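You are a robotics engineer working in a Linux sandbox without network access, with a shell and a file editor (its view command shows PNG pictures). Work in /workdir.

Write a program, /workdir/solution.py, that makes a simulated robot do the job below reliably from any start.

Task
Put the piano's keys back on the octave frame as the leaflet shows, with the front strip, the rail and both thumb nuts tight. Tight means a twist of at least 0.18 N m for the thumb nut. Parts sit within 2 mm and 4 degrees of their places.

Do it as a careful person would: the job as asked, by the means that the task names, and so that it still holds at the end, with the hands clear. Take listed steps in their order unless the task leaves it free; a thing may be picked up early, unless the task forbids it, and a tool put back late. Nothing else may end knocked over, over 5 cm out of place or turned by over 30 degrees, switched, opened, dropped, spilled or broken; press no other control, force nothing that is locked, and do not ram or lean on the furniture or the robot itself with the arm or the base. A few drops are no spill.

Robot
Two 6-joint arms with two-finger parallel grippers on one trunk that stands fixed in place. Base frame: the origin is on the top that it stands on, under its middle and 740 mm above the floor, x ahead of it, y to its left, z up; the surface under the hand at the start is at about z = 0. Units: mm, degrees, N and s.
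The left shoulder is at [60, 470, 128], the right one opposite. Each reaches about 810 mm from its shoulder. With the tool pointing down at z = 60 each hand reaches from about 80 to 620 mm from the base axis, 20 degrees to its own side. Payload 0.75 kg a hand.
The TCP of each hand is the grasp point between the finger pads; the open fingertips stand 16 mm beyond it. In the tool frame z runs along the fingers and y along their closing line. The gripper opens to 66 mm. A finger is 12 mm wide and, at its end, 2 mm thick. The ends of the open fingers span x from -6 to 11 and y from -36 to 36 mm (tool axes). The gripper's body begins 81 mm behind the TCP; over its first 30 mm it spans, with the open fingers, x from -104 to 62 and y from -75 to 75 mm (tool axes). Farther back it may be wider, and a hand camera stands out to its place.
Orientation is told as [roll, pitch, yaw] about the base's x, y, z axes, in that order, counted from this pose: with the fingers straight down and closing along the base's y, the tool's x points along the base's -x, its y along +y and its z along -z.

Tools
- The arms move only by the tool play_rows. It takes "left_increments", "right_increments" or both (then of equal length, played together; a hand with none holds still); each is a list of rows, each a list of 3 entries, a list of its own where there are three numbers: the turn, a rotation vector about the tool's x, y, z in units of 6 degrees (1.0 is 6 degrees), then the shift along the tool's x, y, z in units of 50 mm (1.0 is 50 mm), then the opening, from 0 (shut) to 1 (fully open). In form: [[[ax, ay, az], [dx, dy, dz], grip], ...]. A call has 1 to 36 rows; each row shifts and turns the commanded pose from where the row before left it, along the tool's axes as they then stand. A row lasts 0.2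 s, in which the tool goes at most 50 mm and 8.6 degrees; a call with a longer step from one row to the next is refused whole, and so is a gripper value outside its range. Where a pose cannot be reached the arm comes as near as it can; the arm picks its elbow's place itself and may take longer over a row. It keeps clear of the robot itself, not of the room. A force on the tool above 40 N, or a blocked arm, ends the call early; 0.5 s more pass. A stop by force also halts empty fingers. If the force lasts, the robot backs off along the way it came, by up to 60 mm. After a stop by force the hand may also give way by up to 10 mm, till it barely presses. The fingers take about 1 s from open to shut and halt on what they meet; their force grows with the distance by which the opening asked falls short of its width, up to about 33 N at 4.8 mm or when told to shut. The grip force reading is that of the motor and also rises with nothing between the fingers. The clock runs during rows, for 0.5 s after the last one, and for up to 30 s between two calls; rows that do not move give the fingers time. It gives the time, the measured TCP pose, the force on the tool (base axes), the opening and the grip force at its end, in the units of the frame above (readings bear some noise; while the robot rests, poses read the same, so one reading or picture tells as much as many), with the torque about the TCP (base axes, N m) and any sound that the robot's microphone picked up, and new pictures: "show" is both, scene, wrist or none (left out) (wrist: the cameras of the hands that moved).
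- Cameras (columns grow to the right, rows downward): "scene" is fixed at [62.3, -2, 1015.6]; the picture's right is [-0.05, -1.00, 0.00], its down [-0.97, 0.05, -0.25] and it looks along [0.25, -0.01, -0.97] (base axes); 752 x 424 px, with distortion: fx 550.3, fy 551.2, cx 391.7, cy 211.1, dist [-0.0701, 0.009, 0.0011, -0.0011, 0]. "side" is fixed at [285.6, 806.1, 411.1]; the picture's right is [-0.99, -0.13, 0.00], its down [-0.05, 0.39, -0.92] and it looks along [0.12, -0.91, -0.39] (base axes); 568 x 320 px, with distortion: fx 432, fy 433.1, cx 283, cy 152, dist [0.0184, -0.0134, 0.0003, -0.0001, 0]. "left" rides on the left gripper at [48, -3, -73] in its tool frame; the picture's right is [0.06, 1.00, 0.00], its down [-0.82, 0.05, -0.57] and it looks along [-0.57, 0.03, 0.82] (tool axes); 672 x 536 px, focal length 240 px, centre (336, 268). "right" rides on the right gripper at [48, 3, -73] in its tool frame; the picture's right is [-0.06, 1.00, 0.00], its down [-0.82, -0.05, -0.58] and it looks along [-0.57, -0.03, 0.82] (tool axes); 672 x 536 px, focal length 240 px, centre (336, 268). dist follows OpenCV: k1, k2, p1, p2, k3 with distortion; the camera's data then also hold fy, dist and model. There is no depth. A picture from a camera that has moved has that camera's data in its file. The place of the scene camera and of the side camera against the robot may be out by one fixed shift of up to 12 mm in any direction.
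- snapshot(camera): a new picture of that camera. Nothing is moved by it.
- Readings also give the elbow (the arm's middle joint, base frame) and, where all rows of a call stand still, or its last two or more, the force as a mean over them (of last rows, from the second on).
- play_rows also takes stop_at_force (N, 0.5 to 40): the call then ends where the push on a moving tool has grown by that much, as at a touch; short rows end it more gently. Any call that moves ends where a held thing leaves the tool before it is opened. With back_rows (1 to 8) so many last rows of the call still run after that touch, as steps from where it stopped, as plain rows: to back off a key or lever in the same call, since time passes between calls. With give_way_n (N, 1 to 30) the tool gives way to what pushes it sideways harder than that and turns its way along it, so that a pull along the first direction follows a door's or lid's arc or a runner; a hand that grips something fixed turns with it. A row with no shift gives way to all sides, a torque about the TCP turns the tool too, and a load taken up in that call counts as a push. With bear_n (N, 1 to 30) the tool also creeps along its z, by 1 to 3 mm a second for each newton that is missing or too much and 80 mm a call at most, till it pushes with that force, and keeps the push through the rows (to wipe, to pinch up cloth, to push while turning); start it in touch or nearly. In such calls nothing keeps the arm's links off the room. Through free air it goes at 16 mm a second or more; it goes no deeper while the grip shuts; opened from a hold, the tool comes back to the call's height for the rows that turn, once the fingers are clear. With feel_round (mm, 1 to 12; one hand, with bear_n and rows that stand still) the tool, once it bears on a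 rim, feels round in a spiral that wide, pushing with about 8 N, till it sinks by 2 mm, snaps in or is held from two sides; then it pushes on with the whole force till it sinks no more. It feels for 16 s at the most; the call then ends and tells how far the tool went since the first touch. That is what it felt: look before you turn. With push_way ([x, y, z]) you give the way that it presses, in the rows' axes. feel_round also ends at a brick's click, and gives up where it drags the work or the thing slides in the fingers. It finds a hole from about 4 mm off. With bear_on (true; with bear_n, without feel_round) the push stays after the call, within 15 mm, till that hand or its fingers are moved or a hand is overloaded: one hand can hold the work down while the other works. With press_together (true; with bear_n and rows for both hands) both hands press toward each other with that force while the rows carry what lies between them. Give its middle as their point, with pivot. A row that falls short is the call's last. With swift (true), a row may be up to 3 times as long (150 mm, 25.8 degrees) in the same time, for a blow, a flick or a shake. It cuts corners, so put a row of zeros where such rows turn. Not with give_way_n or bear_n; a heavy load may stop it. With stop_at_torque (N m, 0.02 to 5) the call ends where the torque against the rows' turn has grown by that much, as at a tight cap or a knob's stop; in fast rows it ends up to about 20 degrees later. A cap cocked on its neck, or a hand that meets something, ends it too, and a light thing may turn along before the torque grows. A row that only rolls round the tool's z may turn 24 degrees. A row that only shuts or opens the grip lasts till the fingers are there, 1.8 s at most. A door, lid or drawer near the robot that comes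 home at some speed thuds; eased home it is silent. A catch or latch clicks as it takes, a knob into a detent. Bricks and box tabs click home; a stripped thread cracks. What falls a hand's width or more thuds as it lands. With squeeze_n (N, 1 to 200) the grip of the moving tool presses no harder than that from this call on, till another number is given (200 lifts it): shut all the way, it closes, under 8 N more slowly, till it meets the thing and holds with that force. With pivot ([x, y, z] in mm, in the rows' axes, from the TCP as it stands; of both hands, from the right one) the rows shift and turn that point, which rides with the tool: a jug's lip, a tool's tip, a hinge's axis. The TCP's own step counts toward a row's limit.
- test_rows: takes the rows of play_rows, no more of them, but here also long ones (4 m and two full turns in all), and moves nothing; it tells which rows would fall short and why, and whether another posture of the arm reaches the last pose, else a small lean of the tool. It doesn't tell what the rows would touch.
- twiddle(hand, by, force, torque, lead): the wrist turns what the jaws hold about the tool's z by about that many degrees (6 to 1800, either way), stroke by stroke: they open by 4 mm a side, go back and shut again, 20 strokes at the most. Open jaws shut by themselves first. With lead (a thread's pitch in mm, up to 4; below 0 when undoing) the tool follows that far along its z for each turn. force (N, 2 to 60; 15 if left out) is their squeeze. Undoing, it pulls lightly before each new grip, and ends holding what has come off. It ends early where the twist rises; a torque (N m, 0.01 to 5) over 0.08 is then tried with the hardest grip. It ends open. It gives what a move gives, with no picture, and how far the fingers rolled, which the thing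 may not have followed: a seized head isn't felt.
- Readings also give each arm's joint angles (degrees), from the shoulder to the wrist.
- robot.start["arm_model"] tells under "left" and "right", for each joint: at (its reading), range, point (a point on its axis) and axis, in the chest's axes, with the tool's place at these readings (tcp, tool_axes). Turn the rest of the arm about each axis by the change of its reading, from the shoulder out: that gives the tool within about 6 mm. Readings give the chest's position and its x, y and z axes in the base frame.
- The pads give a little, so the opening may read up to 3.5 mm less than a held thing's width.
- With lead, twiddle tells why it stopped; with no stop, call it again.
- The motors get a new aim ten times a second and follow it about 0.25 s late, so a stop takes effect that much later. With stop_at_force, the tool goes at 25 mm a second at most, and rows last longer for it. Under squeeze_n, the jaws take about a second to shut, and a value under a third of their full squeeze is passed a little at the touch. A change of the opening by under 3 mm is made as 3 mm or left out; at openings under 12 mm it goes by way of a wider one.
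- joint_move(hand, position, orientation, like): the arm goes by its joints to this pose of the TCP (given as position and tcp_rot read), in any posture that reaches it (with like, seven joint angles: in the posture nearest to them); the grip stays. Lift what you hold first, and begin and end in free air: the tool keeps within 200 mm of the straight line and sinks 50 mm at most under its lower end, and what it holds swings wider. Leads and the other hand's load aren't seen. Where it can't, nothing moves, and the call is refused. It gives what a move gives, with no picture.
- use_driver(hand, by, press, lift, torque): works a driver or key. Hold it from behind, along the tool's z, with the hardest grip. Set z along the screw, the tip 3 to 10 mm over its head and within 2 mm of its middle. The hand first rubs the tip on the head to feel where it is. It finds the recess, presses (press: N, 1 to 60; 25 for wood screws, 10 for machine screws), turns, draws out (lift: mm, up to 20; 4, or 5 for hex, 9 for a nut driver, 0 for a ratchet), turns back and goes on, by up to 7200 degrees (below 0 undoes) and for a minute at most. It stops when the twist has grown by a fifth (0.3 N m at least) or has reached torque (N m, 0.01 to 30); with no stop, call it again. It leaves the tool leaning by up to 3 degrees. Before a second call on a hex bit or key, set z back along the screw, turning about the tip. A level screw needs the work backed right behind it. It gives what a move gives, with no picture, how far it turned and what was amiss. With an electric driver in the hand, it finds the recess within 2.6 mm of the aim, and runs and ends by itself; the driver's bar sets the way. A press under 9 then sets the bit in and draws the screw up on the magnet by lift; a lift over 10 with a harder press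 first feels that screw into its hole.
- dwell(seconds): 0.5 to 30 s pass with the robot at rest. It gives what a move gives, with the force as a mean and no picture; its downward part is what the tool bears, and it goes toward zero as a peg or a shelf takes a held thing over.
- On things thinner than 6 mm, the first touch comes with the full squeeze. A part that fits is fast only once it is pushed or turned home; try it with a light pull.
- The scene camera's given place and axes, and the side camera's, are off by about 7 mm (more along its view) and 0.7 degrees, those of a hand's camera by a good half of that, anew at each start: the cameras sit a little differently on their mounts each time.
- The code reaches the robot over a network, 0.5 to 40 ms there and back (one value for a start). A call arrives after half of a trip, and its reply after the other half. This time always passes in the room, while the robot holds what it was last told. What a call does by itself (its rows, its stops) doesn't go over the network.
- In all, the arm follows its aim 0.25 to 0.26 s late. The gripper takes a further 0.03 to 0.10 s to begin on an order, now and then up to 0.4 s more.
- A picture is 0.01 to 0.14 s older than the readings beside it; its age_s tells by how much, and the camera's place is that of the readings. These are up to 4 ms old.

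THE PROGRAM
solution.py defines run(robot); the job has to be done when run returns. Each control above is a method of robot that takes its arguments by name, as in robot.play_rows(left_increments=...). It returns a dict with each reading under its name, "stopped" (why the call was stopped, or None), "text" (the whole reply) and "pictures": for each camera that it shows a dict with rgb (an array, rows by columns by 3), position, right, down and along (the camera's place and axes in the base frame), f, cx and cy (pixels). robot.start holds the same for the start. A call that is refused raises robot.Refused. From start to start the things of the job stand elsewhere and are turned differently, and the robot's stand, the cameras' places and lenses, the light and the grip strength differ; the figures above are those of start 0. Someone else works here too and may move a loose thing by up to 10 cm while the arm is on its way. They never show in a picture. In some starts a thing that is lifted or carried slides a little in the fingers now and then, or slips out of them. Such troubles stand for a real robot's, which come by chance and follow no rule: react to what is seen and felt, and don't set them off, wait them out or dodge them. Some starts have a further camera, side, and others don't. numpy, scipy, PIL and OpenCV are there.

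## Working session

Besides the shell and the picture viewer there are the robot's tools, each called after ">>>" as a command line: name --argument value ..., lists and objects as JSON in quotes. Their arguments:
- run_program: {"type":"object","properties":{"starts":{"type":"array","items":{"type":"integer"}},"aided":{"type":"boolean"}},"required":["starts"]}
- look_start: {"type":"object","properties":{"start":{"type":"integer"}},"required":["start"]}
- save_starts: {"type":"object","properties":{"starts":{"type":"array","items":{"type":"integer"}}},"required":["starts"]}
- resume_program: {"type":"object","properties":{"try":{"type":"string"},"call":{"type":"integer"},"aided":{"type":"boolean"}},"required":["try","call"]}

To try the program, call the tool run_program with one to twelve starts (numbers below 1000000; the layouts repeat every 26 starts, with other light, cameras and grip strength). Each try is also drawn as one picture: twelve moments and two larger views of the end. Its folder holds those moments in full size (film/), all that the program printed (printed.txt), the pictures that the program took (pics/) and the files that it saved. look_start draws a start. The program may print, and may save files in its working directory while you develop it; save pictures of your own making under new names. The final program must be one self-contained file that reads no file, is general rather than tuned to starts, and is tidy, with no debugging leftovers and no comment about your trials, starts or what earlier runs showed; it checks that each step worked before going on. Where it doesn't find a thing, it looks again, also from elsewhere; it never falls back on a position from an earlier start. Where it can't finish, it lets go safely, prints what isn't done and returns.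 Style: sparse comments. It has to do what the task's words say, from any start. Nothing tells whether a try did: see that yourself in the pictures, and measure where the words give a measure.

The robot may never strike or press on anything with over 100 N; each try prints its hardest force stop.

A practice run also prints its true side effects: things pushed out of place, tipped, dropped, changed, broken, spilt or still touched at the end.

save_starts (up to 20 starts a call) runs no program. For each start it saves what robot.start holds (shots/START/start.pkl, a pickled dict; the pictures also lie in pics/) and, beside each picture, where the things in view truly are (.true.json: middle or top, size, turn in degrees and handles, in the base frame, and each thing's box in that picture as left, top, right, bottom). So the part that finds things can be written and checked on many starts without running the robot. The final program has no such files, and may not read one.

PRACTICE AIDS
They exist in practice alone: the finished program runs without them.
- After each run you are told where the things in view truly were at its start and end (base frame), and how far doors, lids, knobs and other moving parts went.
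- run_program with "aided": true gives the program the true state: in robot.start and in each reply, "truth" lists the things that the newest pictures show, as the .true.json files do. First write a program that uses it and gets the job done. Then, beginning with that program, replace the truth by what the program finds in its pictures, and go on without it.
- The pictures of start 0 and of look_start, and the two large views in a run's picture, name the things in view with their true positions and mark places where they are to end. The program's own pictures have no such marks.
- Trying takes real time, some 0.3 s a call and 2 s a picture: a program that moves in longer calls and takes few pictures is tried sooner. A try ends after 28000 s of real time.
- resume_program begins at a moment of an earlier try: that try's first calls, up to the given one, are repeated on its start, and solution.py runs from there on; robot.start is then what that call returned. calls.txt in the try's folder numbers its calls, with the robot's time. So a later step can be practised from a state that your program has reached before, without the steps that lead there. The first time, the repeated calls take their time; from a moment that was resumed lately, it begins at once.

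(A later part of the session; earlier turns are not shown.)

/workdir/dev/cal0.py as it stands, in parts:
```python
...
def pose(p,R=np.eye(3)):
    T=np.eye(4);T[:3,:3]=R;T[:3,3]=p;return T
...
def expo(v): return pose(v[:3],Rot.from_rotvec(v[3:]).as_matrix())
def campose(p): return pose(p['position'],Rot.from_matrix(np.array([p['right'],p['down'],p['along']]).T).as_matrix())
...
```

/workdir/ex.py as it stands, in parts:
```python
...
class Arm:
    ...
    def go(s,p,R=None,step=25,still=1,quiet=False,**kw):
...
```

```bash
cd /workdir
cat > dev/kin1.py <<'E'
import sys;sys.path.insert(0,'dev')
from cal0 import *
from scipy.optimize import least_squares
np.set_printoptions(precision=2,suppress=True,linewidth=200)
st=pickle.load(open('shots/0/start.pkl','rb'))
R0=np.diag([-1.,1,-1])
def rpy(r): return Rot.from_euler('xyz',r,degrees=True).as_matrix()@R0
J6=[0,1,3,4,5,6]
def fk(side,q):
    m=st['arm_model'][side];T=pose(st['chest position'],np.array(st['chest axes']).T);ax=[];pt=[]
    for j,a in zip(J6,q):
        w=np.array(m['axis'][j]);w/=np.linalg.norm(w);p=np.array(m['point'][j]);ax.append(T[:3,:3]@w);pt.append(T[:3,:3]@p+T[:3,3])
        R=Rot.from_rotvec(w*np.radians(a-m['at'][j])).as_matrix();T=T@pose(p-R@p,R)
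    return T@pose(m['tcp'],Rot.from_matrix(np.array(m['tool_axes']).T).as_matrix()),np.array(ax),np.array(pt)
P,Ts,To=pickle.load(open('tmp/ba.pkl','rb'))
L=pickle.load(open('runs/006_start0/log.pkl','rb'));D=[];last={}
for e in L:
    if e[0]=='go': last[e[1]]=e
    else: D.append((e[1],last[e[1]],e[3]['pictures'][e[1]]))
D=D[:16];Ts=Ts[15:]
M=[];Q=[]
for (side,e,p),T in zip(D,Ts):
    o=e[4];q=np.array(o[side+'_joint angles'])[J6];Tt=pose(o[side+'_position'],rpy(o[side+'_tcp_rot']));F=fk(side,q)[0]
    d=np.linalg.inv(Tt)@F;m=np.linalg.inv(Tt)@campose(p);M.append(m);Q.append(q)
    print(q,d[:3,3],Rot.from_matrix(d[:3,:3]).as_rotvec(degrees=True),m[:3,3],Rot.from_matrix(m[:3,:3]).as_rotvec(degrees=True))
def res(x,flex):
    r=[]
    for q,T,(side,e,p) in zip(Q,Ts,D):
        F,ax,pt=fk('right',q)
        tq=np.array([np.cross(pt[4]-pt[j],[0,0,-1])@ax[j] for j in(1,2)])/500
        dq=x[:6].copy();dq[1:3]+=flex*x[12:14]*tq
        C=fk('right',q+dq)[0]@np.linalg.inv(F)@campose(p)@expo(x[6:12]*[1,1,1,.01745,.01745,.01745])
        r.append(np.r_[T[:3,3]-C[:3,3],Rot.from_matrix(T[:3,:3]@C[:3,:3].T).as_rotvec(degrees=True)*3])
    return np.r_[np.ravel(r),x[:6]/4,x[6:9]/3,x[9:12]/.4,x[12:]/3]
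for flex in(0,1):
    s=least_squares(res,np.zeros(14),args=(flex,),loss='soft_l1');print(s.x);print(res(s.x,flex)[:96].reshape(-1,6)/[1,1,1,3,3,3])
E
python3 dev/kin1.py
```

```text
[65.5 24.3 63.5 -0.1 92.6 65.3] [0.05 0.35 0.01] [-0.09  0.03 -0.05] [ 47.8    1.94 -73.22] [-26.9  -28.37  90.32]
[67.3 20.5 85.9 -0.5 74.4 67.4] [ 0.12 -0.12 -0.59] [ 0.03 -0.08 -0.09] [ 48.08   1.86 -73.32] [-26.86 -28.49  90.28]
[56.6 28.6 71.8 -0.5 79.9 57. ] [-0.01 -0.41 -0.17] [0.03 0.01 0.06] [ 47.93   1.71 -73.37] [-26.88 -28.37  90.38]
[47.6 30.3 66.9 14.4 96.6 47.4] [ 0.36  0.43 -0.03] [ 0.02 -0.03 -0.1 ] [ 48.08   2.26 -72.9 ] [-26.88 -28.43  90.23]
[54.5 22.4 82.6 19.5 90.9 52. ] [ 0.21  0.3  -0.39] [-0.09 -0.07 -0.06] [ 48.13   2.11 -72.95] [-26.9  -28.39  90.24]
[ 49.8   8.  106.3  15.8  52.3  41.4] [ 0.17 -0.05  0.08] [ 0.01  0.04 -0.06] [ 47.91   1.96 -73.62] [-26.9  -28.42  90.29]
[ 55.1  24.8  76.1  -0.2  79.6 -34.4] [-0.07 -0.45 -0.27] [ 0.08 -0.02  0.01] [ 48.67   2.94 -73.37] [-26.96 -28.56  90.24]
[ 65.7  16.   94.9  -0.4  69.8 -24.4] [-0.03  0.29 -0.28] [-0.05 -0.05  0.01] [ 48.82   2.84 -73.23] [-27.05 -28.57  90.3 ]
[ 67.2  19.1  87.   -0.6  74.1 -82.3] [ 0.61 -0.19 -0.43] [ 0.07  0.05 -0.02] [ 47.91   3.95 -73.37] [-26.91 -28.62  90.21]
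[  56.8   27.9   70.9   -0.4   81.6 -113.1] [ 0.29  0.41 -0.11] [-0.03 -0.04 -0.01] [ 47.76   3.86 -73.4 ] [-26.93 -28.69  90.12]
[  48.2   32.2   63.6   -0.2   84.5 -121.9] [0.24 0.17 0.25] [-0.07 -0.04 -0.07] [ 47.83   3.83 -72.98] [-26.9  -28.72  90.19]
[56.4 29.5 69.8 -0.2 81.6 56.2] [ 0.31  0.34 -0.46] [-0.04 -0.01 -0.08] [ 47.98   2.03 -73.29] [-26.88 -28.38  90.31]
[ 46.6   2.6 110.4  -0.4  67.4 -43. ] [-0.16  0.27  0.31] [-0.01  0.   -0.01] [ 48.56   3.25 -73.38] [-26.99 -28.57  90.3 ]
[ 33.7  -3.2 119.5  -0.3  63.7 -56.2] [ 0.17 -0.08 -0.14] [ 0.04 -0.02  0.01] [ 48.76   3.07 -73.54] [-26.97 -28.55  90.28]
[30.2 19.3 90.7  0.1 70.1 29.7] [-0.31 -0.15  0.03] [-0.03 -0.01  0.08] [ 47.81   1.92 -73.42] [-26.86 -28.4   90.38]
[41.8 33.  66.3  0.1 80.8 41.3] [ 0.06  0.38 -0.02] [-0.   -0.   -0.04] [ 47.82   1.83 -73.42] [-26.8  -28.44  90.34]
[-0.37  0.77 -0.69 -0.05  1.17 -2.94  2.53 -0.03 -1.67  0.45  0.1   0.01  0.    0.  ]
[[ 0.2  -0.13 -0.12 -0.08  0.03  0.07]
 [ 0.76 -1.32 -0.33 -0.    0.04  0.  ]
 [ 0.32  0.32  0.45  0.03  0.01  0.05]
 [ 0.41  0.89  1.13 -0.08  0.06 -0.  ]
 [ 0.22 -0.5   0.44 -0.1   0.06 -0.04]
 [ 0.22 -0.06 -0.28 -0.03  0.11 -0.05]
 [-0.12  0.77 -0.22 -0.07 -0.05  0.09]
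 [ 0.37 -0.66 -1.01 -0.13 -0.02 -0.  ]
 [ 2.56 -1.17 -0.7  -0.07  0.62  0.06]
 [ 0.07  0.57  0.15 -0.22 -0.09 -0.04]
 [-0.02  1.7   0.92 -0.12 -0.08  0.11]
 [ 0.04  0.21  0.52 -0.   -0.02  0.03]
 [ 0.17 -0.62 -1.4   0.   -0.05  0.03]
 [-0.44  0.36 -1.21 -0.01 -0.12 -0.08]
 [-0.59  1.89  0.43  0.1  -0.23 -0.09]
 [ 0.02  2.06  0.56 -0.05 -0.07  0.01]]
[-0.37  1.31 -0.17 -0.03  1.14 -2.95  2.54  0.11 -1.95  0.43  0.08 -0.   -0.54 -0.89]
[[ 0.21 -0.28 -0.32 -0.08  0.05  0.06]
 [ 0.8  -1.41 -0.2   0.04  0.04 -0.  ]
 [ 0.33  0.22  0.18  0.01  0.04  0.04]
 [ 0.31  0.81  0.78 -0.11  0.11 -0.01]
 [ 0.08 -0.61  0.47 -0.09  0.06 -0.04]
 [ 0.24  0.    0.45  0.09  0.04 -0.04]
 [-0.16  0.71 -0.33 -0.11 -0.03  0.08]
 [ 0.39 -0.66 -0.65 -0.09 -0.05 -0.  ]
 [ 2.51 -1.24 -0.5  -0.08  0.58  0.06]
 [-0.01  0.49 -0.11 -0.28 -0.11 -0.04]
 [-0.1   1.63  0.44 -0.2  -0.08  0.11]
 [ 0.05  0.11  0.2  -0.02  0.01  0.02]
 [ 0.13 -0.67 -0.68  0.08 -0.15  0.03]
 [-0.45  0.37 -0.32  0.06 -0.29 -0.08]
 [-0.56  1.85  0.66  0.13 -0.26 -0.09]
 [ 0.02  1.98  0.13 -0.07 -0.02  0.  ]]
```

```bash
cd /workdir; cat > kin.py <<'E'
import numpy as np
from scipy.spatial.transform import Rotation as Rot
def pose(p,R=np.eye(3)):
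    T=np.eye(4);T[:3,:3]=R;T[:3,3]=p;return T
J6=[0,1,3,4,5,6]
class Kin:
    def __init__(s,st,side):
        m=st['arm_model'][side];s.C=pose(st['chest position'],np.array(st['chest axes']).T)
        s.w=np.array(m['axis'])[J6];s.w/=np.linalg.norm(s.w,axis=1)[:,None];s.p=np.array(m['point'])[J6];s.at=np.array(m['at'])[J6]
        s.M=pose(m['tcp'],Rot.from_matrix(np.array(m['tool_axes']).T).as_matrix())
    def fk(s,q):
        T=s.C;ax=[];pt=[]
        for w,p,R in zip(s.w,s.p,Rot.from_rotvec(s.w*np.radians(q-s.at)[:,None]).as_matrix()):
            ax.append(T[:3,:3]@w);pt.append(T[:3,:3]@p+T[:3,3]);T=T@pose(p-R@p,R)
        T=T@s.M;ax=np.array(ax)
        return T,np.radians(np.c_[np.cross(ax,T[:3,3]-pt),ax].T)
    def ik(s,T,q):
        q=np.array(q,float)
        for i in range(30):
            F,J=s.fk(q);e=np.r_[T[:3,3]-F[:3,3],Rot.from_matrix(T[:3,:3]@F[:3,:3].T).as_rotvec()]
            d=np.linalg.solve(J,e);q+=d*min(1,15/abs(d).max())
            if abs(d).max()<1e-4:break
        return q
E
cat > solution.py <<'E'
import sys; sys.path.insert(0,'/workdir')
from ex import *
from kin import *
np.set_printoptions(precision=2,suppress=True,linewidth=200)
def run(robot):
    A=Arm(robot,'right');K=Kin(robot.start,'right');D=rpy([0,0,0]);S='right';out=[]
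    robot.play_rows(left_increments=[[[0,0,0],[0,.6,0],1]]*6)
    def q(o): return K.ik(pose(o[S+'_position'],rpy(o[S+'_tcp_rot'])),np.array(o[S+'_joint angles'])[J6])
    def path(qs,tag):
        rows=[]
        for x in qs:
            T=K.fk(x)[0];rows.append([list(Rot.from_matrix(A.R.T@T[:3,:3]).as_rotvec(degrees=True)/6),list(A.R.T@(T[:3,3]-A.p)/50),1]);A.p=T[:3,3];A.R=T[:3,:3]
        o=robot.play_rows(right_increments=rows)
        out.append((tag,qs[-1],q(o),np.array(o[S+'_joint angles'])[J6],o[S+'_position'],o[S+'_force'],o[S+'_torque']));return o
    o=A.go([300,-50,110],D);q0=K.ik(pose(A.p,A.R),q(o));print(q0,q(o))
    for j,amp in enumerate([.15,.2,.25,.2,.2,.2]):
        for a in list(range(1,9))+list(range(7,-9,-1))+list(range(-7,1)):
            path([q0+np.eye(6)[j]*a*amp],f'j{j}')
    rng=np.random.default_rng(0)
    for k in range(16):
        t=q0+rng.normal(size=6)*.7
        if k%2: qs=[t+np.array([1,1.5,2,1,1,1])*a*(-1)**i for i,a in enumerate(np.linspace(1,0,16))]
        else: qs=[t+np.array([1,1.5,2,1,1,1])*a*(-1)**(i//2) for i,a in enumerate(np.linspace(1,0,30))]
        path(qs,'dither')
    for k in range(3):
        o=robot.dwell(seconds=2);print(o['right_position'],o['right_tcp_rot'],o['right_force'])
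    pickle.dump((q0,out),open('log.pkl','wb'))
E
```

```text
(no output)
```

>>> run_program --starts '[0]' --aided true

```text
start 0: the program crashed; ended at 146 s after 195 calls; force stops 0; side effects: none; picture: runs/008_start0/film.png
truly, at the start (base frame, mm): octave frame middle [302.0, -34.0, 48.0], turned -89.0 degrees; red-dot key middle [312.0, 281.0, 22.0], turned -89.0 degrees; black piano key middle [327.0, -292.0, 28.0], turned -89.0 degrees; orange-dot key middle [324.0, -194.0, 22.0], turned -89.0 degrees; black piano key middle [328.0, -334.0, 28.0], turned -89.0 degrees; yellow-dot key middle [315.0, 181.0, 22.0], turned -89.0 degrees; green-dot key middle [325.0, -244.0, 22.0], turned -89.0 degrees; black piano key middle [329.0, -376.0, 28.0], turned -89.0 degrees; blue-dot key middle [311.0, 331.0, 22.0], turned -89.0 degrees; black piano key middle [446.0, -275.0, 28.0], turned 1.0 degrees; purple-dot key middle [316.0, 131.0, 22.0], turned -89.0 degrees; black piano key middle [488.0, -274.0, 28.0], turned 1.0 degrees; pink-dot key middle [314.0, 231.0, 22.0], turned -89.0 degrees; front strip middle [464.0, 234.0, 25.0], turned -89.0 degrees; key rail middle [470.0, -30.0, 19.0], turned -89.0 degrees; thumb nut middle [188.0, 263.0, 21.0], turned -89.0 degrees
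truly, at the end (base frame, mm): octave frame middle [302.0, -34.0, 48.0], turned -89.0 degrees; red-dot key middle [312.0, 281.0, 22.0], turned -89.0 degrees; black piano key middle [327.0, -292.0, 28.0], turned -89.0 degrees; orange-dot key middle [324.0, -194.0, 22.0], turned -89.0 degrees; black piano key middle [328.0, -334.0, 28.0], turned -89.0 degrees; yellow-dot key middle [315.0, 181.0, 22.0], turned -89.0 degrees; green-dot key middle [325.0, -244.0, 22.0], turned -89.0 degrees; black piano key middle [329.0, -376.0, 28.0], turned -89.0 degrees; blue-dot key middle [311.0, 331.0, 22.0], turned -89.0 degrees; black piano key middle [446.0, -275.0, 28.0], turned 1.0 degrees; purple-dot key middle [316.0, 131.0, 22.0], turned -89.0 degrees; black piano key middle [488.0, -274.0, 28.0], turned 1.0 degrees; pink-dot key middle [314.0, 231.0, 22.0], turned -89.0 degrees; front strip middle [464.0, 234.0, 25.0], turned -89.0 degrees; key rail middle [470.0, -30.0, 19.0], turned -89.0 degrees; thumb nut middle [188.0, 263.0, 21.0], turned -89.0 degrees
right cmd [300. -50. 110.] [0. 0. 0.] got [298.3, -54.1, 109.1] [-0.6, 0.1, 0.2] F [-3.6, -7.5, -0.6] 66.0 None 4.5 [] []
[60.25 27.07 74.15  0.04 78.8  60.19] [60.27 26.61 75.08 -0.17 78.9  60.06]
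Traceback (most recent call last):
  File "solution.py", line 24, in run
    path(qs,'dither')
    ~~~~^^^^^^^^^^^^^
  File "solution.py", line 13, in path
    o=robot.play_rows(right_increments=rows)
Refused: row 3 steps farther than a row can; nothing moved
```

```bash
cd /workdir; ls -la; cat ex.py; cat kin.py; cat solution.py
```

```text
total 52
drwxr-xr-x  9 agent agent 4096 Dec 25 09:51 .
drwxr-xr-x 22 root  root  4096 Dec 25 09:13 ..
drwxr-xr-x  2 agent agent 4096 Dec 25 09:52 __pycache__
drwxr-xr-x  2 agent agent 4096 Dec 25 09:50 dev
-rw-r--r--  1 agent agent 1943 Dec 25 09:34 ex.py
-rw-r--r--  1 agent agent 1115 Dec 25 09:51 kin.py
drwxr-xr-x  2 agent agent 4096 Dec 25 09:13 pics
drwxr-xr-x  8 agent agent 4096 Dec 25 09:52 runs
drwxr-xr-x 28 agent agent 4096 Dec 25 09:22 shots
-rw-r--r--  1 agent agent 1537 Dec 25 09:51 solution.py
drwxr-xr-x  3 agent agent 4096 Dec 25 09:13 start0
drwxr-xr-x  2 agent agent 4096 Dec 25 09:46 tmp
import numpy as np, pickle, os, time
from scipy.spatial.transform import Rotation as Rot
R0=np.diag([-1.,1,-1])
def rpy(r): return Rot.from_euler('xyz',r,degrees=True).as_matrix()@R0
def to_rpy(R): return Rot.from_matrix(R@R0).as_euler('xyz',degrees=True)
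LOG=[]
KNOWN=('t:','left_','right_','chest','left joints allow','right joints allow')
def extra(o): return [l for l in o['text'].split('\n') if not l.startswith(KNOWN)]
class Arm:
    def __init__(s,robot,side):
        s.r=robot;s.side=side;s.last=robot.start
        s.p=np.array(robot.start[side+'_position']);s.R=rpy(robot.start[side+'_tcp_rot']);s.g=1.0
    def go(s,p,R=None,step=25,still=1,quiet=False,**kw):
        p=np.array(p,float)
        if R is None: R=s.R
        rv=Rot.from_matrix(s.R.T@R).as_rotvec()
        n=max(1,int(np.ceil(max(np.linalg.norm(p-s.p)/step,np.degrees(np.linalg.norm(rv))/7))))
        rows=[];Rc=s.R.copy();dR=Rot.from_rotvec(rv/n).as_matrix()
        for i in range(n):
            rows.append([list(np.degrees(rv/n)/6),list(Rc.T@(p-s.p)/n/50),s.g]);Rc=Rc@dR
        rows+=[[[0,0,0],[0,0,0],s.g]]*still
        for i in range(0,len(rows),36):
            o=s.r.play_rows(**{s.side+'_increments':rows[i:i+36]},**kw)
        s.p=p;s.R=R;s.last=o
        if o['stopped'] or 'out of reach' in o['text']: s.p=np.array(o[s.side+'_position']);s.R=rpy(o[s.side+'_tcp_rot'])
        LOG.append(('go',s.side,p,R,{k:v for k,v in o.items() if k!='pictures'}))
        if not quiet or extra(o): print(s.side,'cmd',p.round(1),to_rpy(R).round(1),'got',o[s.side+'_position'],o[s.side+'_tcp_rot'],'F',o[s.side+'_force'],o[s.side+'_finger_gap'],o['stopped'],o['t'],extra(o),[k for k in o if not k.startswith(KNOWN) and k not in('t','text','stopped','pictures','truth')])
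        return o
    def grip(s,g,**kw):
        s.g=g; return s.go(s.p,s.R,still=2,**kw)
    def snap(s,tag):
        o=s.r.snapshot(camera=s.side); LOG.append(('snap',s.side,tag,o)); return o
import numpy as np
from scipy.spatial.transform import Rotation as Rot
def pose(p,R=np.eye(3)):
    T=np.eye(4);T[:3,:3]=R;T[:3,3]=p;return T
J6=[0,1,3,4,5,6]
class Kin:
    def __init__(s,st,side):
        m=st['arm_model'][side];s.C=pose(st['chest position'],np.array(st['chest axes']).T)
        s.w=np.array(m['axis'])[J6];s.w/=np.linalg.norm(s.w,axis=1)[:,None];s.p=np.array(m['point'])[J6];s.at=np.array(m['at'])[J6]
        s.M=pose(m['tcp'],Rot.from_matrix(np.array(m['tool_axes']).T).as_matrix())
    def fk(s,q):
        T=s.C;ax=[];pt=[]
        for w,p,R in zip(s.w,s.p,Rot.from_rotvec(s.w*np.radians(q-s.at)[:,None]).as_matrix()):
            ax.append(T[:3,:3]@w);pt.append(T[:3,:3]@p+T[:3,3]);T=T@pose(p-R@p,R)
        T=T@s.M;ax=np.array(ax)
        return T,np.radians(np.c_[np.cross(ax,T[:3,3]-pt),ax].T)
    def ik(s,T,q):
        q=np.array(q,float)
        for i in range(30):
            F,J=s.fk(q);e=np.r_[T[:3,3]-F[:3,3],Rot.from_matrix(T[:3,:3]@F[:3,:3].T).as_rotvec()]
            d=np.linalg.solve(J,e);q+=d*min(1,15/abs(d).max())
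            if abs(d).max()<1e-4:break
        return q
import sys; sys.path.insert(0,'/workdir')
from ex import *
from kin import *
np.set_printoptions(precision=2,suppress=True,linewidth=200)
def run(robot):
    A=Arm(robot,'right');K=Kin(robot.start,'right');D=rpy([0,0,0]);S='right';out=[]
    robot.play_rows(left_increments=[[[0,0,0],[0,.6,0],1]]*6)
    def q(o): return K.ik(pose(o[S+'_position'],rpy(o[S+'_tcp_rot'])),np.array(o[S+'_joint angles'])[J6])
    def path(qs,tag):
        rows=[]
        for x in qs:
            T=K.fk(x)[0];rows.append([list(Rot.from_matrix(A.R.T@T[:3,:3]).as_rotvec(degrees=True)/6),list(A.R.T@(T[:3,3]-A.p)/50),1]);A.p=T[:3,3];A.R=T[:3,:3]
        o=robot.play_rows(right_increments=rows)
        out.append((tag,qs[-1],q(o),np.array(o[S+'_joint angles'])[J6],o[S+'_position'],o[S+'_force'],o[S+'_torque']));return o
    o=A.go([300,-50,110],D);q0=K.ik(pose(A.p,A.R),q(o));print(q0,q(o))
    for j,amp in enumerate([.15,.2,.25,.2,.2,.2]):
        for a in list(range(1,9))+list(range(7,-9,-1))+list(range(-7,1)):
            path([q0+np.eye(6)[j]*a*amp],f'j{j}')
    rng=np.random.default_rng(0)
    for k in range(16):
        t=q0+rng.normal(size=6)*.7
        if k%2: qs=[t+np.array([1,1.5,2,1,1,1])*a*(-1)**i for i,a in enumerate(np.linspace(1,0,16))]
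        else: qs=[t+np.array([1,1.5,2,1,1,1])*a*(-1)**(i//2) for i,a in enumerate(np.linspace(1,0,30))]
        path(qs,'dither')
    for k in range(3):
        o=robot.dwell(seconds=2);print(o['right_position'],o['right_tcp_rot'],o['right_force'])
    pickle.dump((q0,out),open('log.pkl','wb'))
```

```bash
cd /workdir; cat dev/cal0.py; cat dev/cal1.py; ls runs runs/008_start0; cat tmp/mm.py tmp/crop.py
```

```text
# calibration engine (development only): parametric model + multi-view edge fit
import os,pickle,numpy as np,cv2,json
from scipy.spatial.transform import Rotation as Rot
MAT={'mat':(50,105,70),'plate':(78,74,88),'plate_s':(45,42,52),'felt':(175,45,60),'wood':(228,195,140),'wood_s':(140,115,60),'white':(232,226,232),'white_s':(150,150,150),
 'black':(42,42,55),'hole':(45,35,20),'steel':(200,200,210),'pin':(0,0,0),'pin2':(100,70,80),'brass':(175,130,30),'brass_s':(110,85,15),'strip':(130,75,45),'strip_s':(85,45,20),'dot':(150,120,130)}
NAMES=list(MAT); COL=np.log(np.array([MAT[n] for n in NAMES])+25.); ID={n:i for i,n in enumerate(NAMES)}
def pose(p,R=np.eye(3)):
    T=np.eye(4);T[:3,:3]=R;T[:3,3]=p;return T
def Rz(a): return Rot.from_euler('z',a,degrees=True).as_matrix()
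def expo(v): return pose(v[:3],Rot.from_rotvec(v[3:]).as_matrix())
def campose(p): return pose(p['position'],Rot.from_matrix(np.array([p['right'],p['down'],p['along']]).T).as_matrix())
class Shape:
    def __init__(s,boxes,cyls=(),counts=None):
        s.b=np.array([b[:6] for b in boxes],float).reshape(-1,3,2); s.bm=np.array([[ID[m] for m in b[6:]] for b in boxes],int).reshape(-1,2)
        s.c=np.array([c[:5] for c in cyls],float).reshape(-1,5); s.cm=np.array([[ID[m] for m in c[5:]] for c in cyls],int).reshape(-1,2)
        P=[];T=[];s.counts=[];it=iter(counts) if counts else None
        def cnt(L):
            n=next(it) if it else max(1,int(L/2.5)); s.counts.append(n); return n
        for b in s.b:
            for a in range(3):
                n=cnt(b[a,1]-b[a,0]); t=b[a,0]+(np.arange(n)+.5)/n*(b[a,1]-b[a,0])
                for i in b[(a+1)%3]:
                    for j in b[(a+2)%3]:
                        p=np.zeros((n,3));p[:,a]=t;p[:,(a+1)%3]=i;p[:,(a+2)%3]=j;P.append(p);T.append(np.tile(np.eye(3)[a],(n,1)))
        for x,y,r,z0,z1 in s.c:
            n=cnt(max(30,2*np.pi*r));a=np.arange(n)*2*np.pi/n
            for z in(z0,z1):
                P.append(np.c_[x+r*np.cos(a),y+r*np.sin(a),np.full(n,z)]);T.append(np.c_[-np.sin(a),np.cos(a),0*a])
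        s.P=np.vstack(P);s.T=np.vstack(T);s.nz=[cnt(c[4]-c[3]) for c in s.c]
    def edges(s,o):
        P=[s.P];T=[s.T]
        for (x,y,r,z0,z1),n in zip(s.c,s.nz):
            d=o[:2]-[x,y];a=np.arctan2(d[1],d[0]);h=np.arccos(min(1,r/np.hypot(*d)))
            z=z0+(np.arange(n)+.5)/n*(z1-z0)
            for b in(a-h,a+h):
                P.append(np.c_[np.full(n,x+r*np.cos(b)),np.full(n,y+r*np.sin(b)),z]);T.append(np.tile([0,0,1.],(n,1)))
        return np.vstack(P),np.vstack(T)
    def cast(s,o,d):
        best=np.full(len(d),np.inf);m=np.zeros(len(d),int);inv=1/np.where(abs(d)<1e-9,1e-9,d)
        for b,mm in zip(s.b,s.bm):
            t0=(b[:,0]-o)*inv;t1=(b[:,1]-o)*inv;lo=np.minimum(t0,t1);tn=lo.max(1);hit=(tn<np.maximum(t0,t1).min(1))&(tn>0)&(tn<best)
            best[hit]=tn[hit];m[hit]=np.where(lo[hit,2]>=tn[hit],mm[0],mm[1])
        A=d[:,0]**2+d[:,1]**2+1e-12
        for (x,y,r,z0,z1),mm in zip(s.c,s.cm):
            e=o[:2]-[x,y];B=d[:,:2]@e;q=B*B-A*(e@e-r*r);w=np.sqrt(np.maximum(q,0));a0=(-B-w)/A;a1=(-B+w)/A
            t0=(z0-o[2])*inv[:,2];t1=(z1-o[2])*inv[:,2];lo=np.minimum(t0,t1);tn=np.maximum(lo,a0)
            hit=(q>0)&(tn<np.minimum(np.maximum(t0,t1),a1))&(tn>0)&(tn<best)
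            best[hit]=tn[hit];m[hit]=np.where(lo[hit]>=tn[hit],mm[0],mm[1])
        return best,m
class View:
    def __init__(s,p,gap,side):
        s.rgb=p['rgb'];s.T=campose(p);s.T0=s.T.copy();s.f=p['f'];s.c=np.array([p['cx']-.5,p['cy']]);s.side=side;s.gap=gap
        s.raw=cv2.GaussianBlur(s.rgb.astype('f4'),(0,0),.7);s.log=np.log(s.raw+25);s.raw=cv2.GaussianBlur((s.rgb.astype('f4')/255)**float(os.environ.get('GAM',1)),(0,0),.7)
        m=np.ones(s.rgb.shape[:2],np.uint8);h=gap*1.24
        for sg in(-1,1):
            pts=np.array([(h-10,212),(h+135,280),(400,280),(400,540),(gap*2.6-20,540),(h-10,260)]);pts[:,0]=333+sg*pts[:,0]
            cv2.fillPoly(m,[pts.astype(int)],0)
        m[:4]=m[-4:]=0;m[:,:4]=m[:,-4:]=0;s.free=m>0
    def proj(s,X,T=None):
        T=s.T if T is None else T
        c=(X-T[:3,3])@T[:3,:3];return s.c+s.f*c[:,:2]/np.maximum(c[:,2:],1e-3),c[:,2]
    def rays(s,uv): return np.c_[(uv-s.c)/s.f,np.ones(len(uv))]@s.T[:3,:3].T
    def cast(s,objs,uv):
        d=s.rays(uv);o=s.T[:3,3];best=np.where(d[:,2]<0,(11.99-o[2])/d[:,2],1e5);m=np.zeros(len(uv),int)
        for sh,T in objs:
            t,mm=sh.cast((o-T[:3,3])@T[:3,:3],d@T[:3,:3]);k=t<best;best[k]=t[k];m[k]=mm[k]
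        return best,m
    def visible(s,objs,i):
        sh,T=objs[i];P,D=sh.edges((s.T[:3,3]-T[:3,3])@T[:3,:3]);X=P@T[:3,:3].T+T[:3,3]
        uv,z=s.proj(X);t=s.proj(X+.1*D@T[:3,:3].T)[0]-uv;L=np.linalg.norm(t,axis=1)+1e-9;t/=L[:,None];n=t[:,::-1]*[1,-1]
        q=np.clip(uv,0,[671,535]).astype(int);k=np.where((z>20)&s.free[q[:,1],q[:,0]]&(L>.03))[0]
        za,ma=s.cast(objs,uv[k]+.3*n[k]);zb,mb=s.cast(objs,uv[k]-.3*n[k])
        _,ma2=s.cast(objs,uv[k]+1.8*n[k]);_,mb2=s.cast(objs,uv[k]-1.8*n[k])
        ok=(abs(np.minimum(za,zb)-z[k])<.012*z[k])&(ma2!=mb2)&(ma2!=ID['pin'])&(mb2!=ID['pin'])&(ma==ma2)&(mb==mb2)
        k=k[ok];return k,uv[k],n[k],ma2[ok],mb2[ok],np.minimum(1,L[k]*25/4)
    def search(s,uv,n,ma,mb,R):
        o=np.arange(-R-1.5,R+1.6,.5);t=n[:,::-1]*[1,-1]
        def prof(im):
            out=0
            for a in(-1.5,0,1.5):
                q=(uv[:,None]+a*t[:,None]+o[None,:,None]*n[:,None]).astype('f4');out=out+cv2.remap(im,q[...,0],q[...,1],cv2.INTER_LINEAR,borderMode=cv2.BORDER_REPLICATE)
            out/=3;return out[:,2:]-out[:,:-2]
        g=prof(s.log);o=o[1:-1]
        W=np.eye(3)-.7/3;g=g@W;e=(COL[ma]-COL[mb])@W;e/=np.linalg.norm(e,axis=1,keepdims=True)
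        sc=np.einsum('nkc,nc->nk',g,e);sc=sc*np.maximum(sc,0)/(np.linalg.norm(g,axis=2)+1e-4)
        k=(sc*np.exp(-.5*(o/R)**2))[:,2:-2].argmax(1)+2;i=np.arange(len(k));st=sc[i,k]
        o=np.arange(-R-1.5,R+1.6,.5);g=prof(s.raw);o=o[1:-1];h=np.einsum('nkc,nc->nk',g,g[i,k])
        for _ in range(2): k=np.clip(k+(h[i,k+1]>h[i,k])*1-(h[i,k-1]>h[i,k])*1,1,len(o)-2)
        a,b,c=h[i,k-1],h[i,k],h[i,k+1];den=a-2*b+c
        return o[k]+.5*np.clip(.5*(a-c)/np.where(den<0,den,-1e9),-1,1),st
def track(v,objs,ranges,use=None,mats=None,prior=(30,.1)):
    T0=v.T.copy();tot=np.zeros(6)
    for R in ranges:
        X=[];N=[];Q=[];Wt=[]
        for i in (range(len(objs)) if use is None else use):
            k,uv,n,ma,mb,w=v.visible(objs,i)
            if not len(k): continue
            d,st=v.search(uv,n,ma,mb,R);ok=st>.02
            if mats: ok&=np.isin(ma,[ID[m] for m in mats])|np.isin(mb,[ID[m] for m in mats])
            sh,T=objs[i];P=sh.edges((v.T[:3,3]-T[:3,3])@T[:3,:3])[0][k]@T[:3,:3].T+T[:3,3]
            X.append(P[ok]);N.append(n[ok]);Q.append((uv+d[:,None]*n)[ok]);Wt.append((w*np.minimum(1,st/.08))[ok])
        X,N,Q,Wt=map(np.concatenate,(X,N,Q,Wt))
        for it in range(8):
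            res=lambda T:((v.proj(X,T)[0]-Q)*N).sum(1)
            r=res(v.T);J=np.array([(res(v.T@expo(e*1e-4))-r)/1e-4 for e in np.eye(6)]).T
            w=Wt/(1+(r/max(.4,R/2/1.3**it))**2)**2;Pm=np.diag([prior[0]**-2]*3+[prior[1]**-2]*3)*R*R
            dx=-np.linalg.solve(J.T@(J*w[:,None])+Pm,J.T@(w*r)+Pm@tot);v.T=v.T@expo(dx);tot+=dx
    return (Wt*(abs(r)<1)).sum()/max(Wt.sum(),1),len(r)
def draw(v,objs,S=2,R=None):
    im=cv2.resize(v.rgb[...,::-1],None,fx=S,fy=S,interpolation=cv2.INTER_CUBIC)
    for i in range(len(objs)):
        k,uv,n,ma,mb,w=v.visible(objs,i)
        for p in uv: cv2.circle(im,tuple(np.round((p+.5)*S*8-4).astype(int)),8,(255,255,0),-1,cv2.LINE_AA,3)
    return im
import sys;sys.path.insert(0,'dev')
from cal0 import *
P0=dict(zp=20,zw=30,zf=32,wr=12,wf=10,L=88,Lf=87.5,xf=-73,xm=-17,xb=98,x0=-114,x1=114,Y=114,Yb=118,wrb=12,wfb=10,
 px=75,py=104,pr=8,pz=52,sr=3,sz=78,bx0=-114,bx1=-110,bx2=-97,bx3=-91,by0=98,by1=107,bz=44,
 kl=200,kb=18,kf=1,kh=50,kw=22.5,kz=20,kc=144,hx=186,hr=2.5,tw=12.08,wp=25,tp=175/12,wt=1.0,
 bl=148,bw=12,bt0=0,bt1=86,btw=11,bh=32,bhx=134,rl=232,rw=28,rz0=2,rz1=14,rh=104,rhr=3.5,sl=212,sw=12,sh=26,nr=14,nh=18,nhr=3,matz=12)
W=23.7;TY=[3.5*W-.6*W*(i+.5) for i in range(5)]+[.5*W-W*4/7*(i+.5) for i in range(7)]
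P0.update({f'yb{i}':TY[i] for i in range(12)});P0.update({f'ym{i}':TY[i] for i in(1,3,6,8,10)});P0.update({f'yf{i}':(3-i)*W for i in range(7)});P0.update(pxb=93.5,pxf=-71.5,pxm=-16.5,hb=26,hf=10,rp=2,tw2=12.4)
def frame(p,c=None):
    globals().update(p)
    b=[(x0,x1,-Y,Y,12,zp,'plate','plate_s')]
    for x,a,f in((xf,wr,wf),(xm,wr,wf),(xb,wrb,wfb)):
        b+=[(x-a,x+a,-L,L,zp,zw,'wood','wood_s'),(x-f,x+f,-Lf,Lf,zw,zf,'felt','felt')]
    cy=[]
    for s in(-1,1):
        b+=[(bx0,bx3,*sorted((s*by1,s*Yb)),zp,bz,'plate','plate_s'),(bx0,bx1,*sorted((s*by0,s*by1)),zp,bz,'plate','plate_s'),(bx2,bx3,*sorted((s*by0,s*by1)),zp,bz,'plate','plate_s')]
        cy+=[(px,s*py,pr,zp,pz,'plate','plate_s'),(px,s*py,sr,pz,sz,'steel','steel')]
    for x,y,h in [(pxb,p[f'yb{i}'],hb) for i in range(12)]+[(pxf,p[f'yf{i}'],hf) for i in range(7)]+[(pxm,p[f'ym{i}'],hf) for i in(1,3,6,8,10)]:
        cy+=[(x,y,rp,zf,zf+h-3,'pin2','pin2'),(x,y,1.2,zf+h-3,zf+h,'pin','pin')]
    return Shape(b,cy,c)
SLOT=[0,2,4,5,7,9,11]
def white(p,i,c=None):
    globals().update(p);t=(5.5-SLOT[i])*tp-(3-i)*wp;t=p.get(f't{i}',t);x=-kl/2;tw=p['tw'] if i<3 else p['tw2']
    return Shape([(x+kf,x+kh,-kw/2,kw/2,0,kb,'wood','wood_s'),(x+kh,x+kl,t-tw/2,t+tw/2,0,kb,'wood','wood_s'),(x,x+kh,-kw/2,kw/2,kb,kz,'white','white_s'),(x+kh,x+kc,t-tw/2,t+tw/2,kb,kz,'white','white_s')],[(x+hx,t,hr,kb-1,kb+.02,'hole','hole')],c)
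def black(p,c=None):
    globals().update(p);x=-bl/2
    return Shape([(x,x+bl,-bw/2,bw/2,0,kb,'wood','wood_s'),(x+bt0,x+bt1,-btw/2,btw/2,kb,bh,'black','black')],[(x+bhx,0,hr,kb-1,kb+.02,'hole','hole')],c)
def rail(p,c=None):
    globals().update(p);return Shape([(-rw/2,rw/2,-rl/2,rl/2,rz0,rz1,'plate','plate_s')],[(0,s*rh,rhr,rz1-1,rz1+.02,'hole','hole') for s in(-1,1)],c)
def strip(p,c=None):
    globals().update(p);return Shape([(-sw/2,sw/2,-sl/2,sl/2,0,sh,'strip','strip_s')],[],c)
def nut(p,c=None):
    globals().update(p);return Shape([],[(0,0,nr,0,nh,'brass','brass_s'),(0,0,nhr,nh-1,nh+.02,'hole','hole')],c)
DOT=['red','orange','yellow','green','blue','purple','pink']
def things():
    out=[]
    for t in json.load(open('shots/0/pics/000_scene.true.json'))['things']:
        n=t['name'];T=pose([*t['centre'][:2],12],Rz(t['yaw']+90))
        if n=='octave frame': T[2,3]=0;f=frame
        elif 'dot' in n: f=(lambda i:lambda p,c=None:white(p,i,c))(DOT.index(n.split('-')[0]))
        else: f={'black piano key':black,'key rail':rail,'front strip':strip,'thumb nut':nut}[n]
        if n=='black piano key' and t['yaw']==1: T[:3,:3]=Rz(91)
        out.append([n,f,T])
    out.append(['nut2',nut,pose([189,198,12])])
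    return out
def views():
    V=[]
    for e in pickle.load(open('runs/004_start0/log.pkl','rb')): V.append(View(e[2]['pictures'][e[1]],66,e[1]))
    for e in [e for e in pickle.load(open('runs/006_start0/log.pkl','rb')) if e[0]=='snap'][:16]: V.append(View(e[3]['pictures'][e[1]],66,e[1]))
    return V
if __name__=='__main__':
    th=things();objs=[(f(P0),T) for n,f,T in th];V=views()
    for i,v in enumerate(V):
        q=track(v,objs,[24,24,16,16,10,10,6,4],mats=['felt','white','brass']);q=track(v,objs,[8,5,3])
        d=np.linalg.inv(v.T0)@v.T;print(i,v.side,np.round(q,2),(v.T[:3,3]-v.T0[:3,3]).round(1),Rot.from_matrix(v.T[:3,:3]@v.T0[:3,:3].T).as_rotvec(degrees=True).round(1))
        cv2.imwrite(f'tmp/v{i}.jpg',draw(v,objs))
    pickle.dump([v.T for v in V],open('tmp/Ts.pkl','wb'))
runs:
002_start1
004_start0
005_start0
006_start0
007_start0
008_start0

runs/008_start0:
calls.txt
film
film.png
pics
printed.txt
solution.py
import sys,cv2,numpy as np
# usage: mm.py out scale cols files...
out,sc,cols=sys.argv[1],float(sys.argv[2]),int(sys.argv[3])
ims=[]
for f in sys.argv[4:]:
    im=cv2.imread(f); im=cv2.resize(im,None,fx=sc,fy=sc,interpolation=cv2.INTER_CUBIC if sc>1 else cv2.INTER_AREA)
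    cv2.putText(im,f.split('/')[-1][:-4],(5,im.shape[0]-8),0,.6,(0,255,255),2); ims.append(im)
H=max(i.shape[0] for i in ims);W=max(i.shape[1] for i in ims)
ims=[cv2.copyMakeBorder(i,0,H-i.shape[0],0,W-i.shape[1],0) for i in ims]
while len(ims)%cols: ims.append(np.zeros_like(ims[0]))
cv2.imwrite(out,np.vstack([np.hstack(ims[i:i+cols]) for i in range(0,len(ims),cols)]),[1,92])
import sys,cv2,numpy as np
# crop.py out cols size file,x,y,half ...
out,cols,S=sys.argv[1],int(sys.argv[2]),int(sys.argv[3]); ims=[]
for a in sys.argv[4:]:
    f,x,y,h=a.split(','); x,y,h=int(x),int(y),int(h)
    im=cv2.copyMakeBorder(cv2.imread(f),h,h,h,h,0)[y:y+2*h,x:x+2*h]
    ims.append(cv2.resize(im,(S,S),interpolation=cv2.INTER_CUBIC))
while len(ims)%cols: ims.append(np.zeros_like(ims[0]))
cv2.imwrite(out,np.vstack([np.hstack(ims[i:i+cols]) for i in range(0,len(ims),cols)]),[1,92])
```

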